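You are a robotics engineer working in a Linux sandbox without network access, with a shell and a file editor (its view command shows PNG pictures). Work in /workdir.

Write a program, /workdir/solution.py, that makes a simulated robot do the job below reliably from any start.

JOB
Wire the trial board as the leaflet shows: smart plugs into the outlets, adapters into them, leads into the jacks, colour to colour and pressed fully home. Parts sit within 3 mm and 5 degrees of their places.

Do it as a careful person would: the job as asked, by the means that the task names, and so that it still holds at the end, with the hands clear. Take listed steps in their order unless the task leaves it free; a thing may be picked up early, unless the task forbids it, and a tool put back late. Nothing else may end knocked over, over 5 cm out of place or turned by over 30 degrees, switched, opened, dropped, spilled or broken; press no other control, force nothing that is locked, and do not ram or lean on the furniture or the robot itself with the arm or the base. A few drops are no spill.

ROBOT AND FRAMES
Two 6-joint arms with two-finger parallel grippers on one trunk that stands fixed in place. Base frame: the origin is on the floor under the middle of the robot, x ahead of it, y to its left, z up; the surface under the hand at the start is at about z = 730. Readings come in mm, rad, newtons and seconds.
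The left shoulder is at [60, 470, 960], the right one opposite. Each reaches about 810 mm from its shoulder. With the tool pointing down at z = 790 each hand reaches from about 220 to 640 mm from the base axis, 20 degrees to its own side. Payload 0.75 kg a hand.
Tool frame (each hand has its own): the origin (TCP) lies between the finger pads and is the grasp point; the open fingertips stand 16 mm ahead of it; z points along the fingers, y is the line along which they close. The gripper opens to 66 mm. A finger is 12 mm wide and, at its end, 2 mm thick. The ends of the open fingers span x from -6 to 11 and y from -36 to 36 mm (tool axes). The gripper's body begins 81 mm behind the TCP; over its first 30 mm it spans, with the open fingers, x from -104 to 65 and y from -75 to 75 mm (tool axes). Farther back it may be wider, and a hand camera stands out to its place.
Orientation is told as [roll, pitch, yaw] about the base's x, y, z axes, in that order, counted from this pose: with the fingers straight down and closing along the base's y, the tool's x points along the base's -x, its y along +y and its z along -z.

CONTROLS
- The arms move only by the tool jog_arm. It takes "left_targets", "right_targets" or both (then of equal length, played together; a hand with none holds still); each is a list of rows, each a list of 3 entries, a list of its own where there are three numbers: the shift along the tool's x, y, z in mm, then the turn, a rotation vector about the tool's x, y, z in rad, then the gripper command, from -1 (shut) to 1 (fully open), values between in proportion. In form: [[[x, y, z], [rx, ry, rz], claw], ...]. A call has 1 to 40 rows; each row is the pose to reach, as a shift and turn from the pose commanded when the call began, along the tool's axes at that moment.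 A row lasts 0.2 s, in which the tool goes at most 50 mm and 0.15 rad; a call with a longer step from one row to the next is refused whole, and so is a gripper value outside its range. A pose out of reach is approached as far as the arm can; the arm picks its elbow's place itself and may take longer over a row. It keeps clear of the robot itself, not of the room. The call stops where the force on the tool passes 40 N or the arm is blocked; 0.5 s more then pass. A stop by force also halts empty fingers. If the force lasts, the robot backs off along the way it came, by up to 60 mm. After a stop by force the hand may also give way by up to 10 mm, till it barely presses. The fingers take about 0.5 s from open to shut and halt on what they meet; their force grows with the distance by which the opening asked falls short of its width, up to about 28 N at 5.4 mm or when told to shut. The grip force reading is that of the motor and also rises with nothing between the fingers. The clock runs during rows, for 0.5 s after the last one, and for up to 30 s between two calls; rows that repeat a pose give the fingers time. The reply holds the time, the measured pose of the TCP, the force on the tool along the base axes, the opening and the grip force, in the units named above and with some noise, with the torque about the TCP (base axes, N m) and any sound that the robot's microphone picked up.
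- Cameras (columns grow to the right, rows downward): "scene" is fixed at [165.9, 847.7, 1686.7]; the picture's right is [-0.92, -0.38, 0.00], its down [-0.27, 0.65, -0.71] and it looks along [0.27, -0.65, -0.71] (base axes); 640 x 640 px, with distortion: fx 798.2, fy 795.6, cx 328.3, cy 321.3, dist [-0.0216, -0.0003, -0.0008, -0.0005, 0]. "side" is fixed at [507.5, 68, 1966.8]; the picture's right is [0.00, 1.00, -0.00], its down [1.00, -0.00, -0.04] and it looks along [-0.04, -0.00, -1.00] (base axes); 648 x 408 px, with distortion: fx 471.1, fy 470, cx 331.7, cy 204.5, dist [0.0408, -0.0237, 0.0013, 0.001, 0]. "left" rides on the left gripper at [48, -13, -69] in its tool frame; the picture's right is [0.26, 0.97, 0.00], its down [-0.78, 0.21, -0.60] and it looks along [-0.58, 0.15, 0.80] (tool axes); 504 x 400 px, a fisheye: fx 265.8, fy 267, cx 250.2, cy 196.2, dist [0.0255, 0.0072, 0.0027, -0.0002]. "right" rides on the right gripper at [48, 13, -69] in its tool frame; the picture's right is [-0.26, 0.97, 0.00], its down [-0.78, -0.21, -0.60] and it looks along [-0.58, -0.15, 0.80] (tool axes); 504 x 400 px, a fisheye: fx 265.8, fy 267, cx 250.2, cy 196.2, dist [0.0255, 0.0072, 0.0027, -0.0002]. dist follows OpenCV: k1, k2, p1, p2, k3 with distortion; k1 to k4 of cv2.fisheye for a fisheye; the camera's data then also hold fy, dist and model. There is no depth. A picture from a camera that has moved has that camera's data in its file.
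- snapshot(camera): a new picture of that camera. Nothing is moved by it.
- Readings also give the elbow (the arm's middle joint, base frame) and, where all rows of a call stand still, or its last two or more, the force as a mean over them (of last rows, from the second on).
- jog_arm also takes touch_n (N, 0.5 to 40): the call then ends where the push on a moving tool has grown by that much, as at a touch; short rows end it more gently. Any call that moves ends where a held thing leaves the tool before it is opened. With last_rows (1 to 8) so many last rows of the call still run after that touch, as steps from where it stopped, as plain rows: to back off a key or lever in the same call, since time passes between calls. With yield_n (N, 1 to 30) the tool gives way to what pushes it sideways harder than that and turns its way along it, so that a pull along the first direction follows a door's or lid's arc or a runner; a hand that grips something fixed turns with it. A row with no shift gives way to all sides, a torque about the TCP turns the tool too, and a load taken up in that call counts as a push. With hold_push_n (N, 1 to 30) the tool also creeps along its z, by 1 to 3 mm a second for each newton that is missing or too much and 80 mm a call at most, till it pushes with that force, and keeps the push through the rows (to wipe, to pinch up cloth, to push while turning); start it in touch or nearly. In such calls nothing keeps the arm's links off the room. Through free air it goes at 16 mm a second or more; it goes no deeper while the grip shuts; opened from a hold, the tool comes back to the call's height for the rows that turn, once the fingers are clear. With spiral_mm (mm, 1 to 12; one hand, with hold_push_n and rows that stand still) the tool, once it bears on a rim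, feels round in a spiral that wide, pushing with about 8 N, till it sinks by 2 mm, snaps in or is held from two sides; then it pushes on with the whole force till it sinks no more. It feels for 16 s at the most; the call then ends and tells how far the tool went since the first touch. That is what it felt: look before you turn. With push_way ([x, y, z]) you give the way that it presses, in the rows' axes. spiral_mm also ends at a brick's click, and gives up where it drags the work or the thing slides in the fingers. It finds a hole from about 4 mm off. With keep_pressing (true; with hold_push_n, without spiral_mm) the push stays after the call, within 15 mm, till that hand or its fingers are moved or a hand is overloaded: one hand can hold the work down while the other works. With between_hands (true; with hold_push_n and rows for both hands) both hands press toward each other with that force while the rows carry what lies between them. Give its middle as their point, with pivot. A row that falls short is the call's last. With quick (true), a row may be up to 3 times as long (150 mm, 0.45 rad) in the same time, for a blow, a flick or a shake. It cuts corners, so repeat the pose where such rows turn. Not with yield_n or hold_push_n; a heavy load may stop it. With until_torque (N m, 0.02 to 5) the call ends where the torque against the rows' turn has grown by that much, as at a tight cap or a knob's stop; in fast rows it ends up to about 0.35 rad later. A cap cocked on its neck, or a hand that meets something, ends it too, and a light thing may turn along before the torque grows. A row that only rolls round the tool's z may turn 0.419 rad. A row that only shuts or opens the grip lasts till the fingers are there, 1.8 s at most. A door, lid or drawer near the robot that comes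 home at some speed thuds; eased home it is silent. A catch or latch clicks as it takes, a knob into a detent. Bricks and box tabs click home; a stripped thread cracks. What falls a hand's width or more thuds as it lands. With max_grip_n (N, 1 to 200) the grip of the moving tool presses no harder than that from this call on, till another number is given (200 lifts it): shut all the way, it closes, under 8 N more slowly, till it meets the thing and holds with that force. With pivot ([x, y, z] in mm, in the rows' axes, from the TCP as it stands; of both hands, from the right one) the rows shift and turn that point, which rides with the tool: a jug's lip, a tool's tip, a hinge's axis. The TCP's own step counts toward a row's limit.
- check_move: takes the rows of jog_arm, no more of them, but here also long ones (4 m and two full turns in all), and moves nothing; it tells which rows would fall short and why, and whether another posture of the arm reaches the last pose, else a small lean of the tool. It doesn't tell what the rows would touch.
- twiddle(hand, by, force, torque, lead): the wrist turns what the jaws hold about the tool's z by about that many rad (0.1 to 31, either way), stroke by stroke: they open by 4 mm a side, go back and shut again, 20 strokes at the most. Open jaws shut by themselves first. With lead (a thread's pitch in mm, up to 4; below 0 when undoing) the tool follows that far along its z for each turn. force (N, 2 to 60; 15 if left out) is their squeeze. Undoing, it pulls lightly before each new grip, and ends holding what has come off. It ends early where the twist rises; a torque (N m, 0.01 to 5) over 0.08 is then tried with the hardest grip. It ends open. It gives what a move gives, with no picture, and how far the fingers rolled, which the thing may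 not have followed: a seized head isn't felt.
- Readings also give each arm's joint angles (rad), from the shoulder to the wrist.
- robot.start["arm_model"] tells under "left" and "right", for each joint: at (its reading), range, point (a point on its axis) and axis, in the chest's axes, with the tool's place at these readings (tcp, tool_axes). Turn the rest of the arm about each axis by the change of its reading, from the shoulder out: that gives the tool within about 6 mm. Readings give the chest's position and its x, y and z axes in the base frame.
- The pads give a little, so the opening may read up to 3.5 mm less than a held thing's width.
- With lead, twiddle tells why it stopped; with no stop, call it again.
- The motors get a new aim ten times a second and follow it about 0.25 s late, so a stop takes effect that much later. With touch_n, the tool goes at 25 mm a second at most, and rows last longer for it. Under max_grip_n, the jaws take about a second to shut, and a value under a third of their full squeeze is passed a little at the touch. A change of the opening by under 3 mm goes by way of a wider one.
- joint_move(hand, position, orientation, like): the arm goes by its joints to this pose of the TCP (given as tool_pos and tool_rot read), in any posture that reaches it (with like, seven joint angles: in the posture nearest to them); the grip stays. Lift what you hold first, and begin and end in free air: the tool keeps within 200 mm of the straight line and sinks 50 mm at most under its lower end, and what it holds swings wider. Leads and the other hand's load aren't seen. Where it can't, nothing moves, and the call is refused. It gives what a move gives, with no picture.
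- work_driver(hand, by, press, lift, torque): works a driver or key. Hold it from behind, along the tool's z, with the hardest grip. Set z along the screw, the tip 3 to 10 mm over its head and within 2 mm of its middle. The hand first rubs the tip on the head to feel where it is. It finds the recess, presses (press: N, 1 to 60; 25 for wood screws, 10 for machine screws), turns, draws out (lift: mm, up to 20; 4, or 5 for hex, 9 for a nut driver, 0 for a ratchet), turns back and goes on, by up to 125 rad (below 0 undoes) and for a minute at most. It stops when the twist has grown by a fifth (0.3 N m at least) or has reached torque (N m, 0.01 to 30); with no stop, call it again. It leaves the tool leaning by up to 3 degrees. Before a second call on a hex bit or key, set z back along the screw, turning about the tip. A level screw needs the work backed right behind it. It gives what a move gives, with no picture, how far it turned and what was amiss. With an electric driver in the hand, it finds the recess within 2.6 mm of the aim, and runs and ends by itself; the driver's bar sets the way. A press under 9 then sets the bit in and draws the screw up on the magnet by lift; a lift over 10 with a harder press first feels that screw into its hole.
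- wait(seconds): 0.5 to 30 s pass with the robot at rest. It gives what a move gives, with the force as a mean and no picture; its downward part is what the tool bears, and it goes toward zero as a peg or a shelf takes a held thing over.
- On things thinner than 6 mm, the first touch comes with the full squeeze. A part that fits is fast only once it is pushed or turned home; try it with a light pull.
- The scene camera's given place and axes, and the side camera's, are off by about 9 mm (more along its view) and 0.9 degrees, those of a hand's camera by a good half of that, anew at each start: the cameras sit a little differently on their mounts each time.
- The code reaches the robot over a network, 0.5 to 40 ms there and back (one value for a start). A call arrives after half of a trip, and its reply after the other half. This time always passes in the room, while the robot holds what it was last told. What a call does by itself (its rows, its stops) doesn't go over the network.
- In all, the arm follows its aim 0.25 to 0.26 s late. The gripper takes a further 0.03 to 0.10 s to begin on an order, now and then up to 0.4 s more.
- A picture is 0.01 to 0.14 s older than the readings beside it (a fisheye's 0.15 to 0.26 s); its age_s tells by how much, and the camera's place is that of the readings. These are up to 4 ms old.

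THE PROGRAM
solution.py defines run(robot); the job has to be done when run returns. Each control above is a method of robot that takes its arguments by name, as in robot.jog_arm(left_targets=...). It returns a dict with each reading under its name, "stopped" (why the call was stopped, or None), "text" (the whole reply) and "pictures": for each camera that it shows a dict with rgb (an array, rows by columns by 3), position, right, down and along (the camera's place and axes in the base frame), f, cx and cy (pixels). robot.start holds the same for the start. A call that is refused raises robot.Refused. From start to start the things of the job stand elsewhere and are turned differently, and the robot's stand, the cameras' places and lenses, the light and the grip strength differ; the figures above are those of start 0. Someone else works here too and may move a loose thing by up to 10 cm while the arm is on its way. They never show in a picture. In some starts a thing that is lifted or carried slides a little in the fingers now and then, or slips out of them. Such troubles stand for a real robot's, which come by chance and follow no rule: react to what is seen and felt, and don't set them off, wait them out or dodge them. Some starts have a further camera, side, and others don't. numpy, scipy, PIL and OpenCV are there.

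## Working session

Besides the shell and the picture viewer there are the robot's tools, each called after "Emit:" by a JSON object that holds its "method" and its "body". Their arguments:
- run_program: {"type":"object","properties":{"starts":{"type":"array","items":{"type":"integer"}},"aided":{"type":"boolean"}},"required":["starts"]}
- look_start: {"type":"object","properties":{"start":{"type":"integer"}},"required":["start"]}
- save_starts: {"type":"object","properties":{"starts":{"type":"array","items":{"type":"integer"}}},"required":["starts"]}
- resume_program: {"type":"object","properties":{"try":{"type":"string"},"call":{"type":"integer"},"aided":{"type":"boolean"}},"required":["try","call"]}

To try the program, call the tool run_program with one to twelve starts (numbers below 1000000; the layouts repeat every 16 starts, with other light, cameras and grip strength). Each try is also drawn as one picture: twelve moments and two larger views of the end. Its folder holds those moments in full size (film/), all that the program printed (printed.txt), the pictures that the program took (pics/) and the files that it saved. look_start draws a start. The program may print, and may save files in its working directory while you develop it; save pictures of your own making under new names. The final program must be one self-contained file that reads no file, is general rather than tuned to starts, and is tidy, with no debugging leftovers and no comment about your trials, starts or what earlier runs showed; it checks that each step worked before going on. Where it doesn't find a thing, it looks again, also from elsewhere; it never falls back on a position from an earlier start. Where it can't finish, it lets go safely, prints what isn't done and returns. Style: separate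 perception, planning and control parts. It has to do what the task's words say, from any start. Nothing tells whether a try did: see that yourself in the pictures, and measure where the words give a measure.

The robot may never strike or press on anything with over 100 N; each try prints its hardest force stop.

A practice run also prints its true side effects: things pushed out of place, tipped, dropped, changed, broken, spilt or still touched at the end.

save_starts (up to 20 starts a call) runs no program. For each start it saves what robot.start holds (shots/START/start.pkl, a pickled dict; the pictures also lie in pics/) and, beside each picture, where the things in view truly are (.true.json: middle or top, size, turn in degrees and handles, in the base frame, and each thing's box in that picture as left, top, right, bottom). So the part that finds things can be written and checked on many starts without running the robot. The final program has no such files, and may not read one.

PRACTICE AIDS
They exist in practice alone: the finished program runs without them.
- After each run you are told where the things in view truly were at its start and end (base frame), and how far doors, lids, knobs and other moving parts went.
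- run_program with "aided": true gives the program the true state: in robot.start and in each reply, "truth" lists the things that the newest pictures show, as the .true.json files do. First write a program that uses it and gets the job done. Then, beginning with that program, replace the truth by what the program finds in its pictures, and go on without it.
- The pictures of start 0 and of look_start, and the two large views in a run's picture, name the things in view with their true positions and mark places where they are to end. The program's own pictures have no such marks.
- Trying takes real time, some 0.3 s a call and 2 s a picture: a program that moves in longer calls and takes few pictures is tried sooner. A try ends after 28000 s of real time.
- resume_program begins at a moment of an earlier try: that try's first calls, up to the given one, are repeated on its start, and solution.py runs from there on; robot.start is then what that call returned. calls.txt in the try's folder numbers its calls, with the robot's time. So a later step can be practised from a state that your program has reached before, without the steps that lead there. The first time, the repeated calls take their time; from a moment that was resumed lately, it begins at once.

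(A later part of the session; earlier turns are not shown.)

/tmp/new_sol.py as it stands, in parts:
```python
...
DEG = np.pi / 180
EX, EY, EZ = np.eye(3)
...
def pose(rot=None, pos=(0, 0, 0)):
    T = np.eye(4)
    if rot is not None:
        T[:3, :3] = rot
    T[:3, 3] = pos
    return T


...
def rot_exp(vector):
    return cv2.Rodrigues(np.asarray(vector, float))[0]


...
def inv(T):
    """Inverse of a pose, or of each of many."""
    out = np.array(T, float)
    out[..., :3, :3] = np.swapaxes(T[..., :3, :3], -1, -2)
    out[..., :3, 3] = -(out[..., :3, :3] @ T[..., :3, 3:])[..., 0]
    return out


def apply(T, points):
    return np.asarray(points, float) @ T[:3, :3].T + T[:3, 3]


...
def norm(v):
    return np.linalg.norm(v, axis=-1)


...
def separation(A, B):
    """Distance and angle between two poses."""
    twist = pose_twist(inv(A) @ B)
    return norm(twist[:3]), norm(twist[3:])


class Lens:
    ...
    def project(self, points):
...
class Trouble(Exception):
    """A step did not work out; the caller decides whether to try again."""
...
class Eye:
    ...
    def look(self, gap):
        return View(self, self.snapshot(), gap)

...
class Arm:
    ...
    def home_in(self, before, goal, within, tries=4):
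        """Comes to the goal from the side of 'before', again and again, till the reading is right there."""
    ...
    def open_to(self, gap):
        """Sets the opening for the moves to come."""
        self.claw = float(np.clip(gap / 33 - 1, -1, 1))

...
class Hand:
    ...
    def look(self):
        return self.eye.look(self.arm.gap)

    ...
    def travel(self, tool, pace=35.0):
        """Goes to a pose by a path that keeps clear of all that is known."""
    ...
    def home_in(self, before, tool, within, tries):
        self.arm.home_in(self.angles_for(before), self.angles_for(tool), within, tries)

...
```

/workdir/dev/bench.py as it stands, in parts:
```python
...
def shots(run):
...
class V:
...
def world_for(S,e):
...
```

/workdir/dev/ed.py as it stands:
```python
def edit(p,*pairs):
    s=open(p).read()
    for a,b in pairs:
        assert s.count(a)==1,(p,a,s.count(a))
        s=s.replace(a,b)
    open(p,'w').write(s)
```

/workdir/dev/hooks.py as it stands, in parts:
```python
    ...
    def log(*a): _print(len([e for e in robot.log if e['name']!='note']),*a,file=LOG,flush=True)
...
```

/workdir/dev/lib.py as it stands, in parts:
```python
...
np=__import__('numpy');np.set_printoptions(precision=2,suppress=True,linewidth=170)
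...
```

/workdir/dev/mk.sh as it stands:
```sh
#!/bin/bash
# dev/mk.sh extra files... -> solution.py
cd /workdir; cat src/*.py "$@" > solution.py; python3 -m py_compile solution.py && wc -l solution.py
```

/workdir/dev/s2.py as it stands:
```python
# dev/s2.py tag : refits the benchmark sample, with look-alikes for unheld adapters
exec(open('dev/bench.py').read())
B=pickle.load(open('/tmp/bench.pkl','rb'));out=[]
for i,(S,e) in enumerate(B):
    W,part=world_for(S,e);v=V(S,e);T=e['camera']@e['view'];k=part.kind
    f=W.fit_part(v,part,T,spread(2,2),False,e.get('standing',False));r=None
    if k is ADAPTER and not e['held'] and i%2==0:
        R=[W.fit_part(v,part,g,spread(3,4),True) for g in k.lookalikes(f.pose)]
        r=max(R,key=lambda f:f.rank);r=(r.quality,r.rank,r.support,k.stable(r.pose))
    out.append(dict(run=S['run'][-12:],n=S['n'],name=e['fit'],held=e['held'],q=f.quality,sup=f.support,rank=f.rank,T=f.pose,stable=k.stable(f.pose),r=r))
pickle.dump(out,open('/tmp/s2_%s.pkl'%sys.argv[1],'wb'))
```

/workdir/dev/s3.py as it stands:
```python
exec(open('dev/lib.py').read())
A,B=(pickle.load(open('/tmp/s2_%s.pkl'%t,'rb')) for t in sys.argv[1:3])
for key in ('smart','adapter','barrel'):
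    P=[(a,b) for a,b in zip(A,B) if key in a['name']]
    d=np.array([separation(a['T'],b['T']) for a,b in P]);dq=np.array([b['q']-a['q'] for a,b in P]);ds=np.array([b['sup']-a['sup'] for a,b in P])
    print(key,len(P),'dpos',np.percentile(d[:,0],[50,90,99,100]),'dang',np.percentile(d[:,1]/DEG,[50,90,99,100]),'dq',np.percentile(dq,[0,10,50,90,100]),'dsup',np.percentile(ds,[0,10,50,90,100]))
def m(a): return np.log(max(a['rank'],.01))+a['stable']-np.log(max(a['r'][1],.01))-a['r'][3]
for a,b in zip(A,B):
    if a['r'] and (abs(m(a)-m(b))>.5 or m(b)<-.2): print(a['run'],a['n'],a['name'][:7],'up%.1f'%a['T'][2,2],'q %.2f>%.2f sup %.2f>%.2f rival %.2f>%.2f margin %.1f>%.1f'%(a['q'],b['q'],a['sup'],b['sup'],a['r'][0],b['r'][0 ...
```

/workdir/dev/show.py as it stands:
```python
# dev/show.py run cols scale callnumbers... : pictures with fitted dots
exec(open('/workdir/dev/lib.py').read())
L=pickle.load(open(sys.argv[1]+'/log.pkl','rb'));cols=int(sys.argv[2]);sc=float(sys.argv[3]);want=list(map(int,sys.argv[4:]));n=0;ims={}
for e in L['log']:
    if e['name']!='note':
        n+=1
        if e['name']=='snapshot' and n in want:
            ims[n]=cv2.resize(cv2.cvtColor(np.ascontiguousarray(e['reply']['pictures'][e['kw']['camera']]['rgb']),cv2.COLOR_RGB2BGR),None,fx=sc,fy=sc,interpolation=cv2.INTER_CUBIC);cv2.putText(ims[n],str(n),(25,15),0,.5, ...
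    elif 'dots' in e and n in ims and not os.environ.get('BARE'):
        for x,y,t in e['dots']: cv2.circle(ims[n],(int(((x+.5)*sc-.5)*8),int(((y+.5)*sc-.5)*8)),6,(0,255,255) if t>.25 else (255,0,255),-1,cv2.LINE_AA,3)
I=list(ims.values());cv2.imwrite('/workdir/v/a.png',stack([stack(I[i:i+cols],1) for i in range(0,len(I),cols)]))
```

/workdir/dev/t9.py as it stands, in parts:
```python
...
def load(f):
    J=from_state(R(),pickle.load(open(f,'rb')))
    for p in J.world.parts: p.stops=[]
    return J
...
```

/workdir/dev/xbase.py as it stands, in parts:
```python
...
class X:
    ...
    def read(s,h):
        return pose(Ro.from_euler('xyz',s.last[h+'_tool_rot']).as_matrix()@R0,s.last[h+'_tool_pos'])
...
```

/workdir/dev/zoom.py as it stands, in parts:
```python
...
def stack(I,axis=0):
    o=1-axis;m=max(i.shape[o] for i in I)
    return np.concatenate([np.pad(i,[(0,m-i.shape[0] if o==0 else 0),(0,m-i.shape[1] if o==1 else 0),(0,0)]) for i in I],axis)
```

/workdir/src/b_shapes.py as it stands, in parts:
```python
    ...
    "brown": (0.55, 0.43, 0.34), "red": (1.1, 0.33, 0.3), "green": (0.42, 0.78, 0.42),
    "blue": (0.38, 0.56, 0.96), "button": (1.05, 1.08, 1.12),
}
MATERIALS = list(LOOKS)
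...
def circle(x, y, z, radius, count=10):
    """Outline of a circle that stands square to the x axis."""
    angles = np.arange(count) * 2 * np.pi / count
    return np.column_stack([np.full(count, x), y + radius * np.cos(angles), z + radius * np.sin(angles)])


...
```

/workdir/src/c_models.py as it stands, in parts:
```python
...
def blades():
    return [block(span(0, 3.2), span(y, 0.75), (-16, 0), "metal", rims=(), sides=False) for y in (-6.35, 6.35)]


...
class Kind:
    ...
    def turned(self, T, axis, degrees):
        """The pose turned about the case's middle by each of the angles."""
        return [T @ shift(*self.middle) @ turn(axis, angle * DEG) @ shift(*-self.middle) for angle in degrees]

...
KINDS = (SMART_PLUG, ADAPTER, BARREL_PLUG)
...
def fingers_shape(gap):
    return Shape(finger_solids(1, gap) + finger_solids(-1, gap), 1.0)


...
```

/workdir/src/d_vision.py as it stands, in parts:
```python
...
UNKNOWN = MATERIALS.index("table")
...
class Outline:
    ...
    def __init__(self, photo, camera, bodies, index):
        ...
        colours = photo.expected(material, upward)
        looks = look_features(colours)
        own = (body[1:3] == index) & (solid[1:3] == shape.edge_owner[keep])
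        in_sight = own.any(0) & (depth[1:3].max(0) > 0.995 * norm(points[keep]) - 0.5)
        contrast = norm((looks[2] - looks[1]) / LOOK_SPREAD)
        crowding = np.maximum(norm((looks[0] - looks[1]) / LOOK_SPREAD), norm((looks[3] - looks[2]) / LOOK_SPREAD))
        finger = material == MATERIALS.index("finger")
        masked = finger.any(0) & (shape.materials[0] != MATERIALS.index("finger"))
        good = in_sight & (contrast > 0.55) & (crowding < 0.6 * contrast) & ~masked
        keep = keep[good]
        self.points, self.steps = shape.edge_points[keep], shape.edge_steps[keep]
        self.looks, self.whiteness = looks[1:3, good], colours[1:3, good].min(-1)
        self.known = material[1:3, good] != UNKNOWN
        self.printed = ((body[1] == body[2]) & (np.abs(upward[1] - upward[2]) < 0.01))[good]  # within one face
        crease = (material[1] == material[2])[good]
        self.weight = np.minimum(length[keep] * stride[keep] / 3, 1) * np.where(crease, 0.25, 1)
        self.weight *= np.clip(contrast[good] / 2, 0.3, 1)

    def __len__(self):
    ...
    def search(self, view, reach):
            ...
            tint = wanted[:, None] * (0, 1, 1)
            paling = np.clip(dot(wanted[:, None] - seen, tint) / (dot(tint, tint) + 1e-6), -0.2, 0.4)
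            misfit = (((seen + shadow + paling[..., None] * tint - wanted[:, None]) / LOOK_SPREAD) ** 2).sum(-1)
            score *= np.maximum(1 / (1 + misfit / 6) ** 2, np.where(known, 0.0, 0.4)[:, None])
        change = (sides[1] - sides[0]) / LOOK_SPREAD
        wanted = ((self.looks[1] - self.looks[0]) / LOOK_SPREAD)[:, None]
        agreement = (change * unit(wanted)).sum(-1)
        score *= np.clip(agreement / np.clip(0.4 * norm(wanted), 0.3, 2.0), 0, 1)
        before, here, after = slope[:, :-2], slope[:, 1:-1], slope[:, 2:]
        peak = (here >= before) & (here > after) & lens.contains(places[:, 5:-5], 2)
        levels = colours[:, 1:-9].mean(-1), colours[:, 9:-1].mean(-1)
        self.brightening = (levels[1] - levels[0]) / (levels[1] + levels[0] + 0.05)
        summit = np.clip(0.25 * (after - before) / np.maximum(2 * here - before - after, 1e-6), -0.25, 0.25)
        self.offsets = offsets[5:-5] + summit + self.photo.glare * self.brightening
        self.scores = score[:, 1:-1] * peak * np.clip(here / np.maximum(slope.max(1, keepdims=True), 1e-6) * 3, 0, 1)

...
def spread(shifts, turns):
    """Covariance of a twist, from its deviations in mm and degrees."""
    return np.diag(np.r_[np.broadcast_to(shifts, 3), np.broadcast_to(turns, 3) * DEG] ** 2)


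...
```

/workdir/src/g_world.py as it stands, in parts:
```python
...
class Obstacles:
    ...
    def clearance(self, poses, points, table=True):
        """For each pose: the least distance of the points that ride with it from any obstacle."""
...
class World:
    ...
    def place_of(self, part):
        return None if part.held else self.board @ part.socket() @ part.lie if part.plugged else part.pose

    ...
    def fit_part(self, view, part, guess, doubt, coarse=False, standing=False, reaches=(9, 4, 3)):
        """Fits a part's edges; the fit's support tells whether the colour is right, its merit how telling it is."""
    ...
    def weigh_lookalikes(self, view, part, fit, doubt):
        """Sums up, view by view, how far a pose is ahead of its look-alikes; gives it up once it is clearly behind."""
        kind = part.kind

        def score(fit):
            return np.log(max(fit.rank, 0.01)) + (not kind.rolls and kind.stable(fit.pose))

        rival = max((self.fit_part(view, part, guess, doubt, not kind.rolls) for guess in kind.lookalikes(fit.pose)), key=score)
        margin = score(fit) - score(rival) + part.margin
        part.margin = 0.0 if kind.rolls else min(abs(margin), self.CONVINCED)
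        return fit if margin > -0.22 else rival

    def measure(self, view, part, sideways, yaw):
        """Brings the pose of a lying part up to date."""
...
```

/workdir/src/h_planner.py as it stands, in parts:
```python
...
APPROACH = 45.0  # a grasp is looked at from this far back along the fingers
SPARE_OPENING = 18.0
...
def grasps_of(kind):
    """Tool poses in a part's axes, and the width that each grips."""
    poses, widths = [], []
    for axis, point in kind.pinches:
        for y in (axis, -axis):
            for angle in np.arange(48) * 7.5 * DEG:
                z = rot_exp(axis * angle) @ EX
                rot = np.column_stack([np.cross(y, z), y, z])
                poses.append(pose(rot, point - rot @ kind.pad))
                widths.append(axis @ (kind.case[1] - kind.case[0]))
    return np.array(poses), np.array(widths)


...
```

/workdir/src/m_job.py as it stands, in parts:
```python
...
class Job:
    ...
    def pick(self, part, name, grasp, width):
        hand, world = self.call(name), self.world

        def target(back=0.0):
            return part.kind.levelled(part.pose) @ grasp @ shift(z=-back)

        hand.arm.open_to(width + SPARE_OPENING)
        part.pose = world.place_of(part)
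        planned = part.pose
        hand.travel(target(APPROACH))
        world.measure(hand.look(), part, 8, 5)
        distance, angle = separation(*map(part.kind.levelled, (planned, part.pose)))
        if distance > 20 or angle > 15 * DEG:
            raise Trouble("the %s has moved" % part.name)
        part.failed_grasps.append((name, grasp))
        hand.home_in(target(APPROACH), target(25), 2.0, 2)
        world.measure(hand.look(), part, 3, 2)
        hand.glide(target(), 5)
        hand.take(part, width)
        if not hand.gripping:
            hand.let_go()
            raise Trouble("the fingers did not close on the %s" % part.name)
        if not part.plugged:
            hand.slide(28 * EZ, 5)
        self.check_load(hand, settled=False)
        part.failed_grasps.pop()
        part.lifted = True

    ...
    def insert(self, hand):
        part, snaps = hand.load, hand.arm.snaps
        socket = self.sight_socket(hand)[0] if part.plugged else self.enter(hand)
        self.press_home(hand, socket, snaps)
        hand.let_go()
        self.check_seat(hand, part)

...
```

Emit:
{"method": "resume_program", "body": {"try": "031_start161", "call": 120}}

```text
start 161: the program ran to its end; ended at 293 s after 41 calls; force stops 0; side effects: rig stop smart is still touched; picture: runs/033_start161/film.png
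truly, at the start (base frame, mm): green smart plug middle [597.0, -281.0, 762.0], turned -59.0 degrees; red smart plug middle [634.0, -341.0, 762.0], turned -59.0 degrees; blue smart plug middle [561.0, -221.0, 762.0], turned -59.0 degrees; green adapter middle [660.0, 411.0, 760.0], turned -90.0 degrees; red adapter middle [660.0, 326.0, 760.0], turned -90.0 degrees; blue adapter middle [660.0, 241.0, 760.0], turned -90.0 degrees; green barrel plug middle [377.0, 412.0, 736.0], turned -90.0 degrees; red barrel plug middle [377.0, 327.0, 736.0], turned -90.0 degrees; blue barrel plug middle [376.0, 242.0, 736.0], turned -90.0 degrees; blue adapter lead middle [531.0, 288.0, 736.0]; red adapter lead middle [510.0, 327.0, 736.0]; green adapter lead middle [512.0, 411.0, 735.0]; adapter holder middle [673.0, 326.0, 740.0], turned -90.0 degrees; smart plug holder middle [601.0, -279.0, 740.0], turned -59.0 degrees
truly, at the end (base frame, mm): green smart plug middle [597.0, -281.0, 762.0], turned -59.0 degrees; red smart plug middle [355.0, -109.0, 774.0], turned -147.0 degrees; blue smart plug middle [500.0, 65.0, 781.0], turned -90.0 degrees; green adapter middle [660.0, 411.0, 760.0], turned -90.0 degrees; red adapter middle [660.0, 326.0, 760.0], turned -90.0 degrees; blue adapter middle [660.0, 241.0, 760.0], turned -90.0 degrees; green barrel plug middle [377.0, 412.0, 736.0], turned -90.0 degrees; red barrel plug middle [377.0, 327.0, 736.0], turned -90.0 degrees; blue barrel plug middle [376.0, 242.0, 736.0], turned -90.0 degrees; green adapter lead middle [512.0, 411.0, 735.0]; smart plug holder middle [601.0, -279.0, 740.0], turned -59.0 degrees; red adapter lead middle [510.0, 327.0, 736.0]; blue adapter lead middle [531.0, 288.0, 736.0]; adapter holder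 middle [673.0, 326.0, 740.0], turned -90.0 degrees
```

```bash
cd /workdir; dev/mk.sh; grep -v "^ *$" runs/033_start161/dbg.txt | cut -c1-170 | head -70
```

```text
2380 solution.py
2 LOCATE red smart plug
4   board None
4   search  red sma q0.98 m99=62 green s q0.99 m94=52 1s
4 PICK red smart plug right at [ 538.9 -415.4  747.8] y-150 up[ 0. -1. -0.] g[-9.7 -4.5 18. ] pitch -90*
6   alikes 0.0>0.0 0.95 0.41 0.78 0.41u 0.96 0.62 0.78 0.37
6   fit red smart plug q0.95 n239 sup0.89 x8 d [-0.2  0.2  0.4] [0.6 0.4 0.5] z749 roll-91
8   home 2 [-0.5 -1.1  0.4] 0.2 trim [ 2.5  3.7  0.  13.4 -0.7 -7.9]
9   alikes 0.0>0.0 0.94 0.39 0.78 0.04 0.94 0.61 0.78 0.38
9   fit red smart plug q0.94 n240 sup0.89 x8 d [-1.2 -0.5  0.4] [ 0.5 -0.3  0. ] z749 roll-90
13 PRINT the fingers did not close on the red smart plug
13 PICK red smart plug right at [ 541.3 -416.7  748.8] y-151 up[-0. -1.  0.] g[-12.5  -7.3  18. ] pitch -90*
15   alikes FLIP 0.0>0.5 0.78 0.37 0.85 0.09u 0.49 0.21 0.85 0.24
15   fit red smart plug q0.85 n198 sup0.68 x9 d [-24.4  -0.4  43.8] [  -0.6 -174.6    1.3] z748 roll-89
15 PRINT the red smart plug has moved
15 LOCATE red smart plug
17   board None
17   search  red sma q0.98 m105=105 green s q0.96 m73=73 1s
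17 PICK red smart plug right at [ 560.1 -417.4  748.9] y-156 up[ 0. -1. -0.] g[-12.5  -7.3  18. ] pitch -90*
19   alikes 0.0>0.7 0.93 0.24 0.83 0.10u 0.39 0.15u 0.83 0.16
19   fit red smart plug q0.93 n210 sup0.73 x8 d [-0.7 -0.6  0.6] [ 0.5  0.4 -0.3] z749 roll-91
20   home 1 [ 0.9 -0.5 -0.9] 0.2 trim [ 2.3  0.4  3.9 10.4  2.1 -6.9]
21   alikes 0.7>0.9 0.95 0.09 0.91 0.14 0.31 0.14 0.91 0.21
21   fit red smart plug q0.95 n204 sup0.71 x8 d [-0.  -1.1 -0.3] [ 0.1 -0.2 -0. ] z750 roll-91
25   fit FAILED red smart plug q0.41 n143 sup0.31 x3 d [-6.7  1.2 -0.5] [ 1.4  1.6 -1.1] z770 roll-89
25   grasp FAILED
25 PRINT the red smart plug is not to be seen in the hand
26 LAY_ASIDE 
31 LOCATE red smart plug
33   board q0.85 n206 s1
33   search  red sma q0.98 m89=89 1s
33 PICK red smart plug right at [363.  -93.9 747.2] y12 up[0. 1. 0.] g[-19.5   8.2  18. ] pitch 90*
35   alikes 0.0>0.0 0.93 0.13 0.84 0.37 0.93 0.23 0.84 0.26
35   fit red smart plug q0.93 n264 sup0.57 x8 d [ 1.4 -0.1  0.2] [ 0.6  0.1 -0. ] z748 roll90
36   home 1 [ 0.  -0.6  1.4] 0.2 trim [0.3 5.3 0.4 1.6 1.4 2.8]
37   alikes 0.0>0.0 0.90 0.11u 0.84 0.27 0.90 0.21 0.84 0.10
37   fit red smart plug q0.90 n271 sup0.58 x8 d [0.3 0.3 0.1] [ 0.  -0.1 -0.3] z749 roll90
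41   fit red smart plug q0.97 n203 sup0.56 x1 d [-0.9  0.6  0.3] [-0.1  0.5 -0.4] z774 roll90
41   grasp q0.97 [-0.9  0.6  0.3] [-0.1  0.5 -0.4]
```

```bash
cd /workdir; python3 dev/show.py runs/033_start161 4 0.8 4 6 9 15 17 21 25 41 2>&1 | tail -3; cat > /tmp/q.py <<'E'
exec(open('dev/bench.py').read())
L=pickle.load(open('runs/033_start161/log.pkl','rb'));n=0
for e in L['log']:
    if e['name']!='note':
        n+=1
        r=e['reply']
        if e['name']=='jog_arm' and 7<n<27: print(n,np.array(r['right_tool_pos']),r['right_finger_gap'],r['right_grip_force'],np.array(r['right_force']))
E
python3 /tmp/q.py
```

```text
8 [ 549.2 -445.8  776. ] 54.0 0.1 [-10.1  -0.6   6.8]
10 [ 567.9 -436.7  761.7] 53.9 0.6 [-12.5  -1.   12.4]
11 [ 569.8 -436.5  762. ] 52.7 31.4 [-9.6  0.3  9.9]
12 [ 567.6 -436.3  756.8] 65.9 0.1 [-6.3  0.3  5.1]
13 [ 539.3 -449.8  788.7] 65.9 0.1 [ 11.2  -0.4 -10.1]
14 [ 541.4 -463.   789.3] 54.0 0.2 [-7.2  0.8  6.9]
16 [ 528.3 -440.4  852.3] 65.8 0.1 [-1.2 -1.1 -8.1]
18 [ 556.1 -464.4  787. ] 54.0 0.0 [4.8 0.1 4.6]
20 [ 572.  -457.   775.9] 54.0 0.0 [-10.6   0.7   6.1]
22 [ 589.2 -448.6  762.8] 54.0 0.1 [-12.3  -0.2   6.8]
23 [ 591.4 -448.4  763. ] 37.3 33.1 [-4.4 -0.9  7. ]
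24 [ 587.7 -444.9  784.5] 37.3 33.0 [ 10.8  -0.9 -11.8]
26 [ 587.4 -444.9  784.6] 37.3 31.9 [  9.4  -1.1 -12.7]
```

View /workdir/v/a.png

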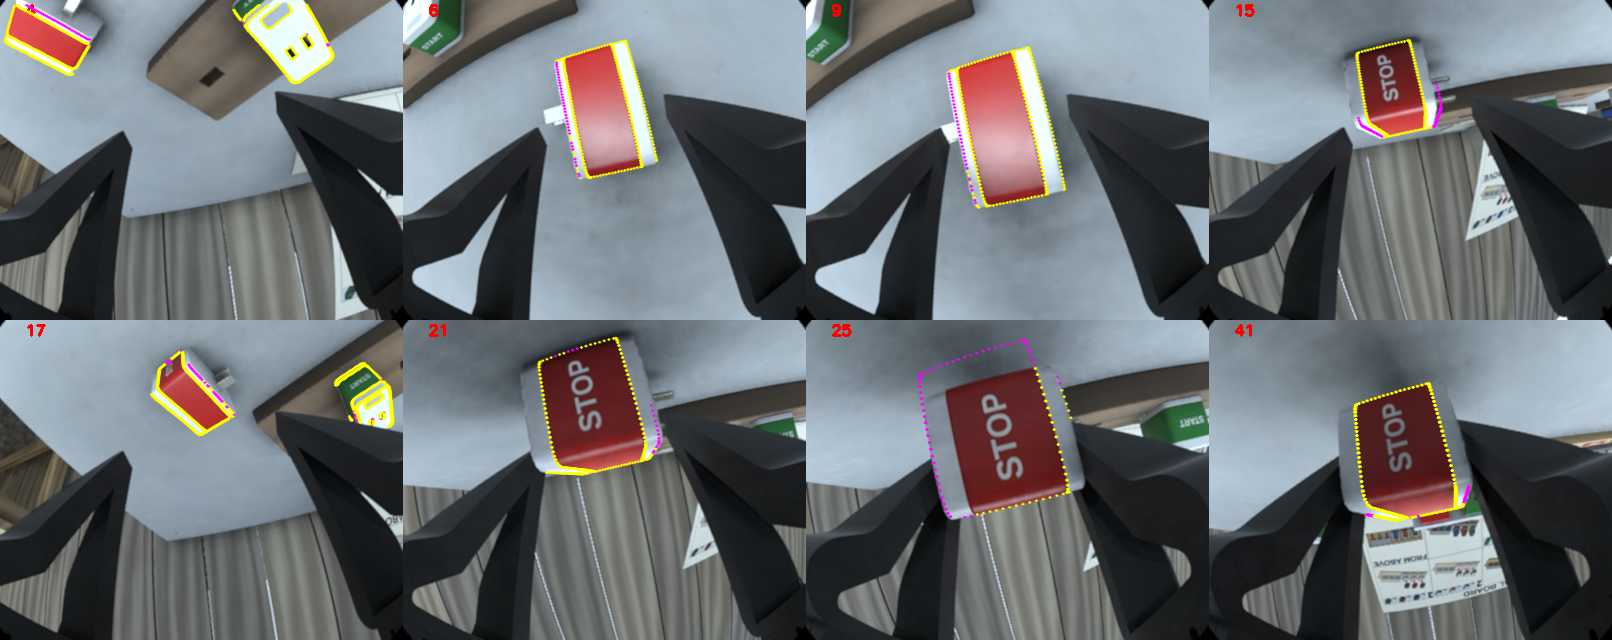

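```bash
cd /workdir; cat > dev/s4.py <<'E'
# side-lying smart plugs: the fit against its end-for-end twin
exec(open('dev/bench.py').read())
if not os.path.exists('/tmp/side.pkl'):
    out=[]
    for run in sorted(glob.glob('runs/01[6-9]_*')+glob.glob('runs/02*')+glob.glob('runs/033*')):
        if not os.path.exists(run+'/log.pkl'): continue
        try: S=shots(run)
        except Exception as x: continue
        for n,s in S.items():
            for e in s['notes'][:1]:
                if 'others' in e and 'smart' in e['fit'] and abs((e['camera']@e['view'])[2,1])>.9 and e['q']>.7 and not e['held']:
                    out.append(({k:v for k,v in s.items() if k!='notes'},{k:v for k,v in e.items() if k!='dots'}))
    pickle.dump(out,open('/tmp/side.pkl','wb'))
B=pickle.load(open('/tmp/side.pkl','rb'));print(len(B));I=[]
for S,e in B[::max(1,len(B)//40)][:48]:
    W,part=world_for(S,e);v=V(S,e);T=e['camera']@e['view'];k=part.kind
    F=[W.fit_part(v,part,g,spread(2,2)) for g in (T,k.turned(T,EZ,(180,))[0])]
    m=np.log(max(F[0].rank,.01)/max(F[1].rank,.01));f=F[int(m<0)]
    c=v.photo.lens.project(apply(f.view,k.middle-(0,0,8)));x,y=np.clip(c,(90,90),(414,310)).astype(int)
    im=cv2.cvtColor(np.ascontiguousarray(S['pic']['rgb']),cv2.COLOR_RGB2BGR)
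    for p in v.photo.lens.project(apply(f.view,[(a,b,-16) for a in (-3.2,3.2) for b in (-6.35,6.35)])): cv2.circle(im,tuple(int(round(t)) for t in p),1,(255,0,255),-1)
    im=im[y-90:y+90,x-90:x+90].copy();cv2.putText(im,f"{S['run'][-3:]}:{S['n']} {f.quality:.2f} {m:.2f}",(2,12),0,.42,(0,255,255),1);I.append(im)
cv2.imwrite('v/a.png',stack([stack(I[i:i+8],1) for i in range(0,len(I),8)]))
E
python3 - <<'E'
import sys;sys.path.insert(0,'dev')
from ed import edit
edit('src/b_shapes.py',('''"button": (1.05, 1.08, 1.12),''','''"button": (1.05, 1.08, 1.12), "blade": (0.9, 0.9, 0.9),'''))
edit('src/c_models.py',('''(-16, 0), "metal", rims=(), sides=False) for y''','''(-16, 0), "blade", rims=(0,)) for y'''))
edit('src/d_vision.py',
('''        good = in_sight & (contrast > 0.55) & (crowding < 0.6 * contrast) & ~masked
''','''        shiny = (material[1:3] == MATERIALS.index("blade")).sum(0) == 1  # may be brighter or darker than what is beside it
        good = in_sight & ((contrast > 0.55) & (crowding < 0.6 * contrast) | shiny) & ~masked
'''),
('''        self.known = material[1:3, good] != UNKNOWN
''','''        self.known, self.shiny = material[1:3, good] != UNKNOWN, shiny[good]
'''),
('''        self.weight *= np.clip(contrast[good] / 2, 0.3, 1)
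''','''        self.weight *= np.where(self.shiny, 0.5, np.clip(contrast[good] / 2, 0.3, 1))
'''),
('''        before, here, after = slope''','''        score[self.shiny] = 0.5 * np.clip(norm(change[self.shiny]) / 0.4 - 0.25, 0, 1)
        before, here, after = slope'''))
E
timeout 560 python3 dev/s4.py 2>&1 | tail
```

```text
48
```

View /workdir/v/a.png

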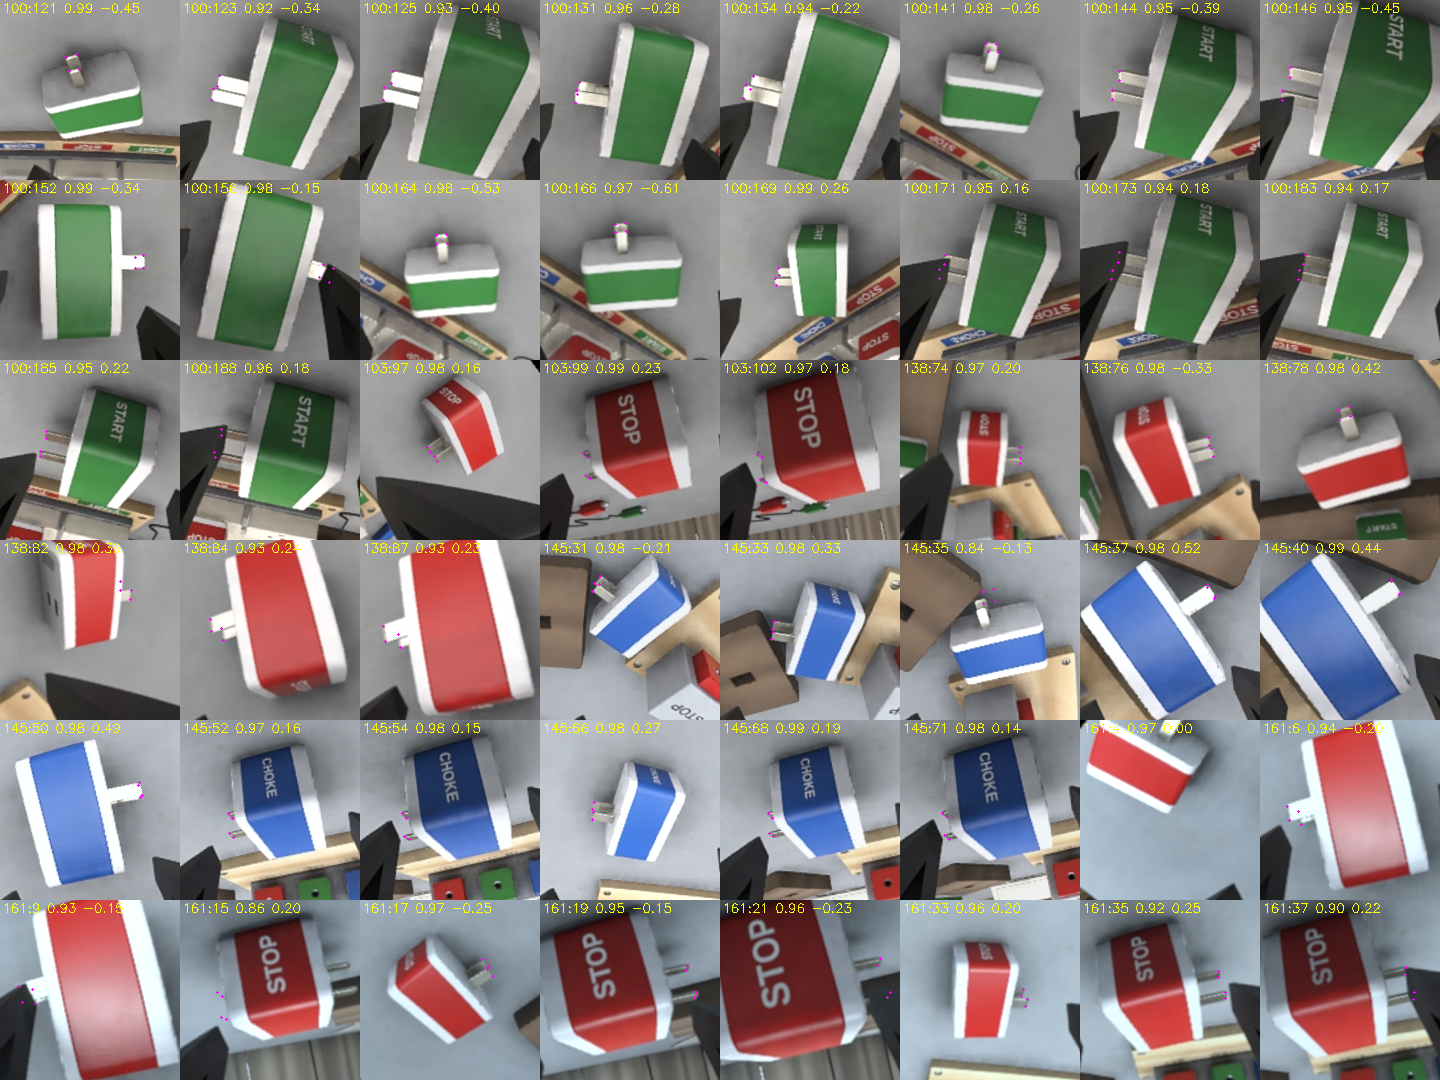

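```bash
cd /workdir; python3 - <<'E'
import sys;sys.path.insert(0,'dev')
from ed import edit
edit('src/h_planner.py',
('''    """Tool poses in a part's axes, and the width that each grips."""
    poses, widths = [], []
    for axis, point in kind.pinches:
        for y in (axis, -axis):
            for angle in np.arange(48) * 7.5 * DEG:
                z = rot_exp(axis * angle) @ EX
                rot = np.column_stack([np.cross(y, z), y, z])
                poses.append(pose(rot, point - rot @ kind.pad))
                widths.append(axis @ (kind.case[1] - kind.case[0]))
    return np.array(poses), np.array(widths)
''','''    """Tool poses in a part's axes that keep the fingers off its blades, and the width that each grips."""
    shape, poses, widths = kind.shapes["red"], [], []
    on_blades = shape.edge_points[shape.materials[shape.edge_owner] == MATERIALS.index("blade")]
    for axis, point in kind.pinches:
        width = axis @ (kind.case[1] - kind.case[0])
        for y in (axis, -axis):
            for angle in np.arange(48) * 7.5 * DEG:
                z = rot_exp(axis * angle) @ EX
                rot = np.column_stack([np.cross(y, z), y, z])
                grasp = pose(rot, point - rot @ kind.pad)
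                if (fingers_shape(width).clearance(apply(inv(grasp), on_blades)) > 1).all():
                    poses.append(grasp)
                    widths.append(width)
    return np.array(poses), np.array(widths)
'''))
edit('src/g_world.py',
('''        part.margin = 0.0 if kind.rolls else min(abs(margin), self.CONVINCED)
        return fit if margin > -0.22 else rival
''','''        if margin < -0.22:
            fit, margin = rival, -margin
        part.margin = 0.0 if kind.rolls else min(margin, self.CONVINCED)
        return fit
'''))
edit('src/m_job.py',
('''        hand.arm.open_to(width + SPARE_OPENING)
        part.pose = world.place_of(part)
        planned = part.pose
        hand.travel(target(APPROACH))
        world.measure(hand.look(), part, 8, 5)
        distance, angle = separation(*map(part.kind.levelled, (planned, part.pose)))
        if distance > 20 or angle > 15 * DEG:
            raise Trouble("the %s has moved" % part.name)
        part.failed_grasps.append((name, grasp))
        hand.home_in(target(APPROACH), target(25), 2.0, 2)
        world.measure(hand.look(), part, 3, 2)
''','''        def measure(sideways, yaw):
            former = part.pose
            world.measure(hand.look(), part, sideways, yaw)
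            distance, angle = separation(*map(part.kind.levelled, (former, part.pose)))
            if distance > 20 or angle > 15 * DEG:
                raise Trouble("the %s has moved" % part.name)

        hand.arm.open_to(width + SPARE_OPENING)
        part.pose = world.place_of(part)
        hand.travel(target(APPROACH))
        measure(8, 5)
        part.failed_grasps.append((name, grasp))
        hand.home_in(target(APPROACH), target(25), 2.0, 2)
        measure(3, 2)
'''))
E
cat > /tmp/q.py <<'E'
exec(open('dev/lib.py').read())
for k in KINDS:
    G,W=grasps_of(k);print(k.name,len(G),len(k.pinches)*96)
    z=G[np.abs(G[:,2,1])>.9]
    for s in (1,-1):
        g=z[z[:,2,1]*s>0]
        if len(g): print(sorted(np.round(np.degrees(np.arctan2(g[g[:,1,2]>0,0,2],g[g[:,1,2]>0,1,2]))).tolist()))
E
python3 /tmp/q.py; cat dev/t9.py; (timeout 550 python3 dev/s2.py blade 2>&1 | tail -3) & timeout 500 python3 dev/t9.py 2>&1 | tail -30; wait; python3 dev/s3.py new blade | cut -c1-170
```

```text
smart plug 344 384
[-8.0, 0.0, 8.0, 15.0, 23.0, 30.0, 38.0, 45.0, 53.0, 60.0, 68.0, 75.0, 83.0]
[-15.0, -8.0, 0.0, 8.0, 15.0, 23.0, 30.0, 38.0, 45.0, 53.0, 60.0, 68.0, 75.0, 83.0]
adapter 632 672
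[-8.0, 0.0, 8.0, 15.0, 23.0, 30.0, 38.0, 45.0, 53.0, 60.0, 68.0, 75.0, 83.0]
[-15.0, -8.0, 0.0, 8.0, 15.0, 23.0, 30.0, 38.0, 45.0, 53.0, 60.0, 68.0, 75.0, 83.0]
barrel plug 96 96
exec(open('/workdir/dev/lib.py').read());exec(open('/workdir/dev/state.py').read())
class R: pass
def load(f):
    J=from_state(R(),pickle.load(open(f,'rb')))
    for p in J.world.parts: p.stops=[]
    return J
def sim(J,part,T,spring=None):
    part.pose=T
    for i in range(7):
        h,g,w=J.plan(part,lambda p:p.pick(T))
        g=squared(part.kind,g);st=J.plan(part,lambda p:p.next_stop(h,g,w,False))
        print('  ',h,'pitch',round(np.arctan2(g[0,2],-g[2,2])/DEG),'->',None if st is None else (st[:3,3].round(),round(heading(st)/DEG),st[2,:3].round(1)))
        if st is None: break
        part.stops.append(st);T=st if spring is None else pose(rot_exp(EZ*spring*DEG),st[:3,3]);part.pose=T
    part.stops=[]
J=load('runs/019_start110/ckpt_336.pkl');p=J.world.part(ADAPTER,'green');p.holder=p.holder
for r in (ADAPTER.falls[3],ADAPTER.falls[0],ADAPTER.falls[2]):
    for yaw in (179,60): print('A',yaw);sim(J,p,shift(410,255,0)@turn(EZ,yaw*DEG)@r)
J=load('runs/019_start102/ckpt_563.pkl');p=J.world.part(BARREL_PLUG,'green')
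print('B');sim(J,p,shift(330,-60,736.3)@turn(EZ,-124*DEG),-124)
A 179
   left pitch 45 -> None
A 60
   left pitch 45 -> None
A 179
   left pitch 90 -> (array([305., 115., 750.]), 160, array([-1.,  0.,  0.]))
   left pitch 82 -> (array([291., 125., 744.]), -100, array([-0.7,  0. ,  0.7]))
   left pitch 23 -> None
A 60
   left pitch 90 -> (array([305., 115., 750.]), 160, array([-1.,  0.,  0.]))
   left pitch 82 -> (array([291., 125., 744.]), -100, array([-0.7,  0. ,  0.7]))
   left pitch 23 -> None
A 179
   left pitch 135 -> (array([293., 136., 750.]), -100, array([-1.,  0.,  0.]))
   left pitch 68 -> (array([291., 125., 744.]), -100, array([-0.7,  0. ,  0.7]))
   left pitch 23 -> None
A 60
   left pitch 135 -> (array([293., 136., 750.]), -100, array([-1.,  0.,  0.]))
   left pitch 68 -> (array([291., 125., 744.]), -100, array([-0.7,  0. ,  0.7]))
   left pitch 23 -> None
B
   right pitch 0 -> (array([332., -63., 736.]), -80, array([0., 0., 1.]))
   right pitch 16 -> None
smart 66 dpos [0.   0.   0.04 0.07] dang [0.   0.   0.07 0.16] dq [-0.04  0.    0.    0.    0.  ] dsup [-0.    0.    0.    0.16  0.27]
adapter 460 dpos [0.02 0.38 1.04 1.98] dang [0.04 0.64 1.88 3.12] dq [-0.19 -0.02  0.    0.01  0.04] dsup [-0.16 -0.    0.    0.09  0.27]
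barrel 56 dpos [0. 0. 0. 0.] dang [0. 0. 0. 0.] dq [0. 0. 0. 0. 0.] dsup [-0.01  0.    0.    0.02  0.19]
019_start103 364 green a up0.9 q 0.55>0.55 sup 0.44>0.44 rival 0.80>0.78 margin -3.2>-3.1
019_start105 220 blue ad up0.0 q 0.76>0.78 sup 0.68>0.68 rival 0.82>0.76 margin 0.4>1.2
019_start105 436 green a up0.0 q 0.74>0.78 sup 0.68>0.67 rival 0.78>0.74 margin 0.8>1.4
019_start106 482 green a up0.7 q 0.97>0.97 sup 0.82>0.82 rival 0.97>0.86 margin 1.7>2.3
019_start107 289 blue ad up0.7 q 0.85>0.84 sup 0.85>0.87 rival 0.93>0.84 margin 0.5>1.1
019_start107 476 green a up0.9 q 0.57>0.57 sup 0.67>0.67 rival 0.83>0.77 margin -3.0>-2.6
019_start108 256 blue ad up0.1 q 0.72>0.73 sup 0.88>0.88 rival 0.73>0.59 margin 1.1>3.0
019_start108 324 blue ad up0.1 q 0.76>0.77 sup 0.84>0.84 rival 0.79>0.73 margin 0.8>1.4
019_start108 532 green a up0.0 q 0.78>0.78 sup 0.88>0.88 rival 0.72>0.78 margin 0.5>1.0
019_start108 566 green a up-0.0 q 0.76>0.78 sup 0.81>0.82 rival 0.69>0.76 margin 1.0>0.3
019_start108 590 green a up-0.0 q 0.72>0.73 sup 0.81>0.81 rival 0.75>0.75 margin -0.1>-0.2
019_start108 602 green a up-0.0 q 0.77>0.77 sup 0.81>0.83 rival 0.64>0.69 margin 1.6>0.9
019_start108 632 green a up-0.0 q 0.75>0.73 sup 0.81>0.80 rival 0.64>0.68 margin 1.2>0.5
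019_start108 668 green a up-0.0 q 0.78>0.79 sup 0.83>0.84 rival 0.74>0.65 margin 0.6>1.6
019_start108 680 green a up-0.0 q 0.75>0.78 sup 0.81>0.81 rival 0.67>0.75 margin 1.1>0.4
019_start110 359 green a up0.0 q 0.78>0.77 sup 0.88>0.88 rival 0.82>0.73 margin 0.8>1.6
019_start113 384 green a up0.9 q 0.59>0.59 sup 0.64>0.64 rival 0.73>0.65 margin -0.6>0.0
020_start111 180 blue ad up-1.0 q 0.94>0.88 sup 0.69>0.69 rival 0.98>0.98 margin -0.5>-0.8
020_start114 210 blue ad up-0.0 q 0.83>0.83 sup 0.76>0.76 rival 0.84>0.76 margin -0.0>0.6
020_start114 223 blue ad up-0.0 q 0.83>0.83 sup 0.63>0.63 rival 0.90>0.81 margin 0.8>1.3
020_start114 403 green a up0.7 q 0.82>0.82 sup 0.75>0.75 rival 0.91>0.84 margin 0.4>0.9
020_start115 193 blue ad up0.7 q 0.81>0.82 sup 0.66>0.66 rival 0.94>0.87 margin 0.1>0.6
020_start117 316 red ada up-0.0 q 0.83>0.81 sup 0.79>0.84 rival 0.89>0.81 margin 0.6>1.2
020_start119 9 blue ad up1.0 q 0.77>0.77 sup 0.67>0.70 rival 0.84>0.83 margin -0.4>-0.3
020_start119 367 red ada up0.0 q 0.67>0.67 sup 0.34>0.53 rival 0.70>0.64 margin 0.0>0.6
020_start119 376 red ada up1.0 q 0.96>0.96 sup 0.74>0.77 rival 0.92>0.80 margin 0.7>1.3
020_start120 228 blue ad up0.7 q 0.79>0.79 sup 0.81>0.82 rival 0.94>0.80 margin -0.0>0.9
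020_start121 205 blue ad up-0.0 q 0.72>0.73 sup 0.85>0.85 rival 0.77>0.72 margin -0.3>0.3
020_start121 363 red ada up0.7 q 0.72>0.72 sup 0.82>0.84 rival 0.81>0.92 margin 0.3>-1.8
020_start121 375 red ada up-0.9 q 0.74>0.69 sup 0.59>0.63 rival 0.79>0.79 margin -1.9>-2.3
020_start121 379 red ada up0.9 q 0.61>0.61 sup 0.61>0.71 rival 0.91>0.91 margin -4.0>-4.0
020_start121 387 red ada up-0.9 q 0.73>0.66 sup 0.58>0.66 rival 0.81>0.81 margin -2.1>-2.7
020_start121 399 red ada up0.9 q 0.83>0.83 sup 0.71>0.80 rival 0.76>0.70 margin 1.9>2.4
020_start121 403 red ada up0.9 q 0.71>0.71 sup 0.66>0.76 rival 0.91>0.91 margin -2.9>-2.9
020_start121 409 red ada up0.9 q 0.56>0.56 sup 0.62>0.72 rival 0.91>0.91 margin -4.9>-4.9
020_start121 443 red ada up0.9 q 0.66>0.66 sup 0.74>0.78 rival 0.86>0.79 margin -0.8>-0.5
020_start121 483 red ada up0.8 q 0.53>0.52 sup 0.74>0.77 rival 0.52>0.47 margin 1.6>4.3
020_start121 521 red ada up0.8 q 0.69>0.69 sup 0.75>0.80 rival 0.86>0.84 margin -0.3>-0.4
020_start121 556 red ada up0.9 q 0.68>0.67 sup 0.71>0.76 rival 0.79>0.78 margin -0.2>-0.3
020_start121 567 red ada up0.9 q 0.66>0.64 sup 0.71>0.80 rival 0.92>0.91 margin -3.4>-3.5
020_start121 575 red ada up0.8 q 0.52>0.53 sup 0.58>0.77 rival 0.54>0.49 margin -1.3>3.6
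020_start122 169 blue ad up-0.3 q 0.73>0.72 sup 0.87>0.87 rival 0.81>0.80 margin -0.6>-0.7
020_start122 188 blue ad up-0.0 q 0.81>0.85 sup 0.87>0.86 rival 0.89>0.82 margin -0.6>0.2
020_start122 192 blue ad up-0.1 q 0.84>0.80 sup 0.80>0.80 rival 0.69>0.81 margin 1.3>-0.1
020_start122 198 blue ad up-0.0 q 0.77>0.76 sup 0.88>0.88 rival 0.83>0.91 margin -0.5>-1.1
020_start122 407 green a up0.9 q 0.52>0.52 sup 0.66>0.66 rival 0.64>0.64 margin -1.2>-1.2
020_start126 309 red ada up0.0 q 0.78>0.79 sup 0.77>0.77 rival 0.73>0.64 margin 0.6>1.6
020_start126 321 red ada up-0.1 q 0.82>0.81 sup 0.88>0.88 rival 0.86>0.79 margin 0.8>1.4
020_start126 383 green a up0.2 q 0.51>0.50 sup 0.52>0.55 rival 0.91>0.91 margin -6.7>-9.8
020_start126 423 green a up0.0 q 0.78>0.78 sup 0.68>0.68 rival 0.74>0.67 margin 0.5>1.2
021_start134 204 blue ad up-0.0 q 0.89>0.83 sup 0.72>0.72 rival 0.95>0.95 margin -1.5>-1.9
021_start134 212 blue ad up-0.4 q 0.74>0.72 sup 0.71>0.72 rival 0.98>0.98 margin -3.0>-3.2
029_start241 301 red ada up-0.9 q 0.98>0.90 sup 0.40>0.40 rival 0.99>0.98 margin -1.5>-2.0
029_start241 314 red ada up0.3 q 0.40>0.34 sup 0.48>0.71 rival 0.55>0.49 margin -4.3>0.0
029_start241 519 red ada up-0.9 q 0.77>0.64 sup 0.18>0.25 rival 0.64>0.80 margin 0.6>-3.0
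029_start241 529 red ada up-1.0 q 0.60>0.55 sup 0.42>0.42 rival 0.70>0.95 margin -0.8>-4.5
029_start241 588 red ada up-0.9 q 0.76>0.73 sup 0.57>0.68 rival 0.85>0.85 margin -1.9>-2.1
029_start241 626 red ada up-0.6 q 0.43>0.45 sup 0.45>0.72 rival 0.64>0.83 margin -6.3>-9.1
029_start241 641 red ada up-0.9 q 0.77>0.65 sup 0.17>0.27 rival 0.82>0.83 margin -2.3>-3.1
```

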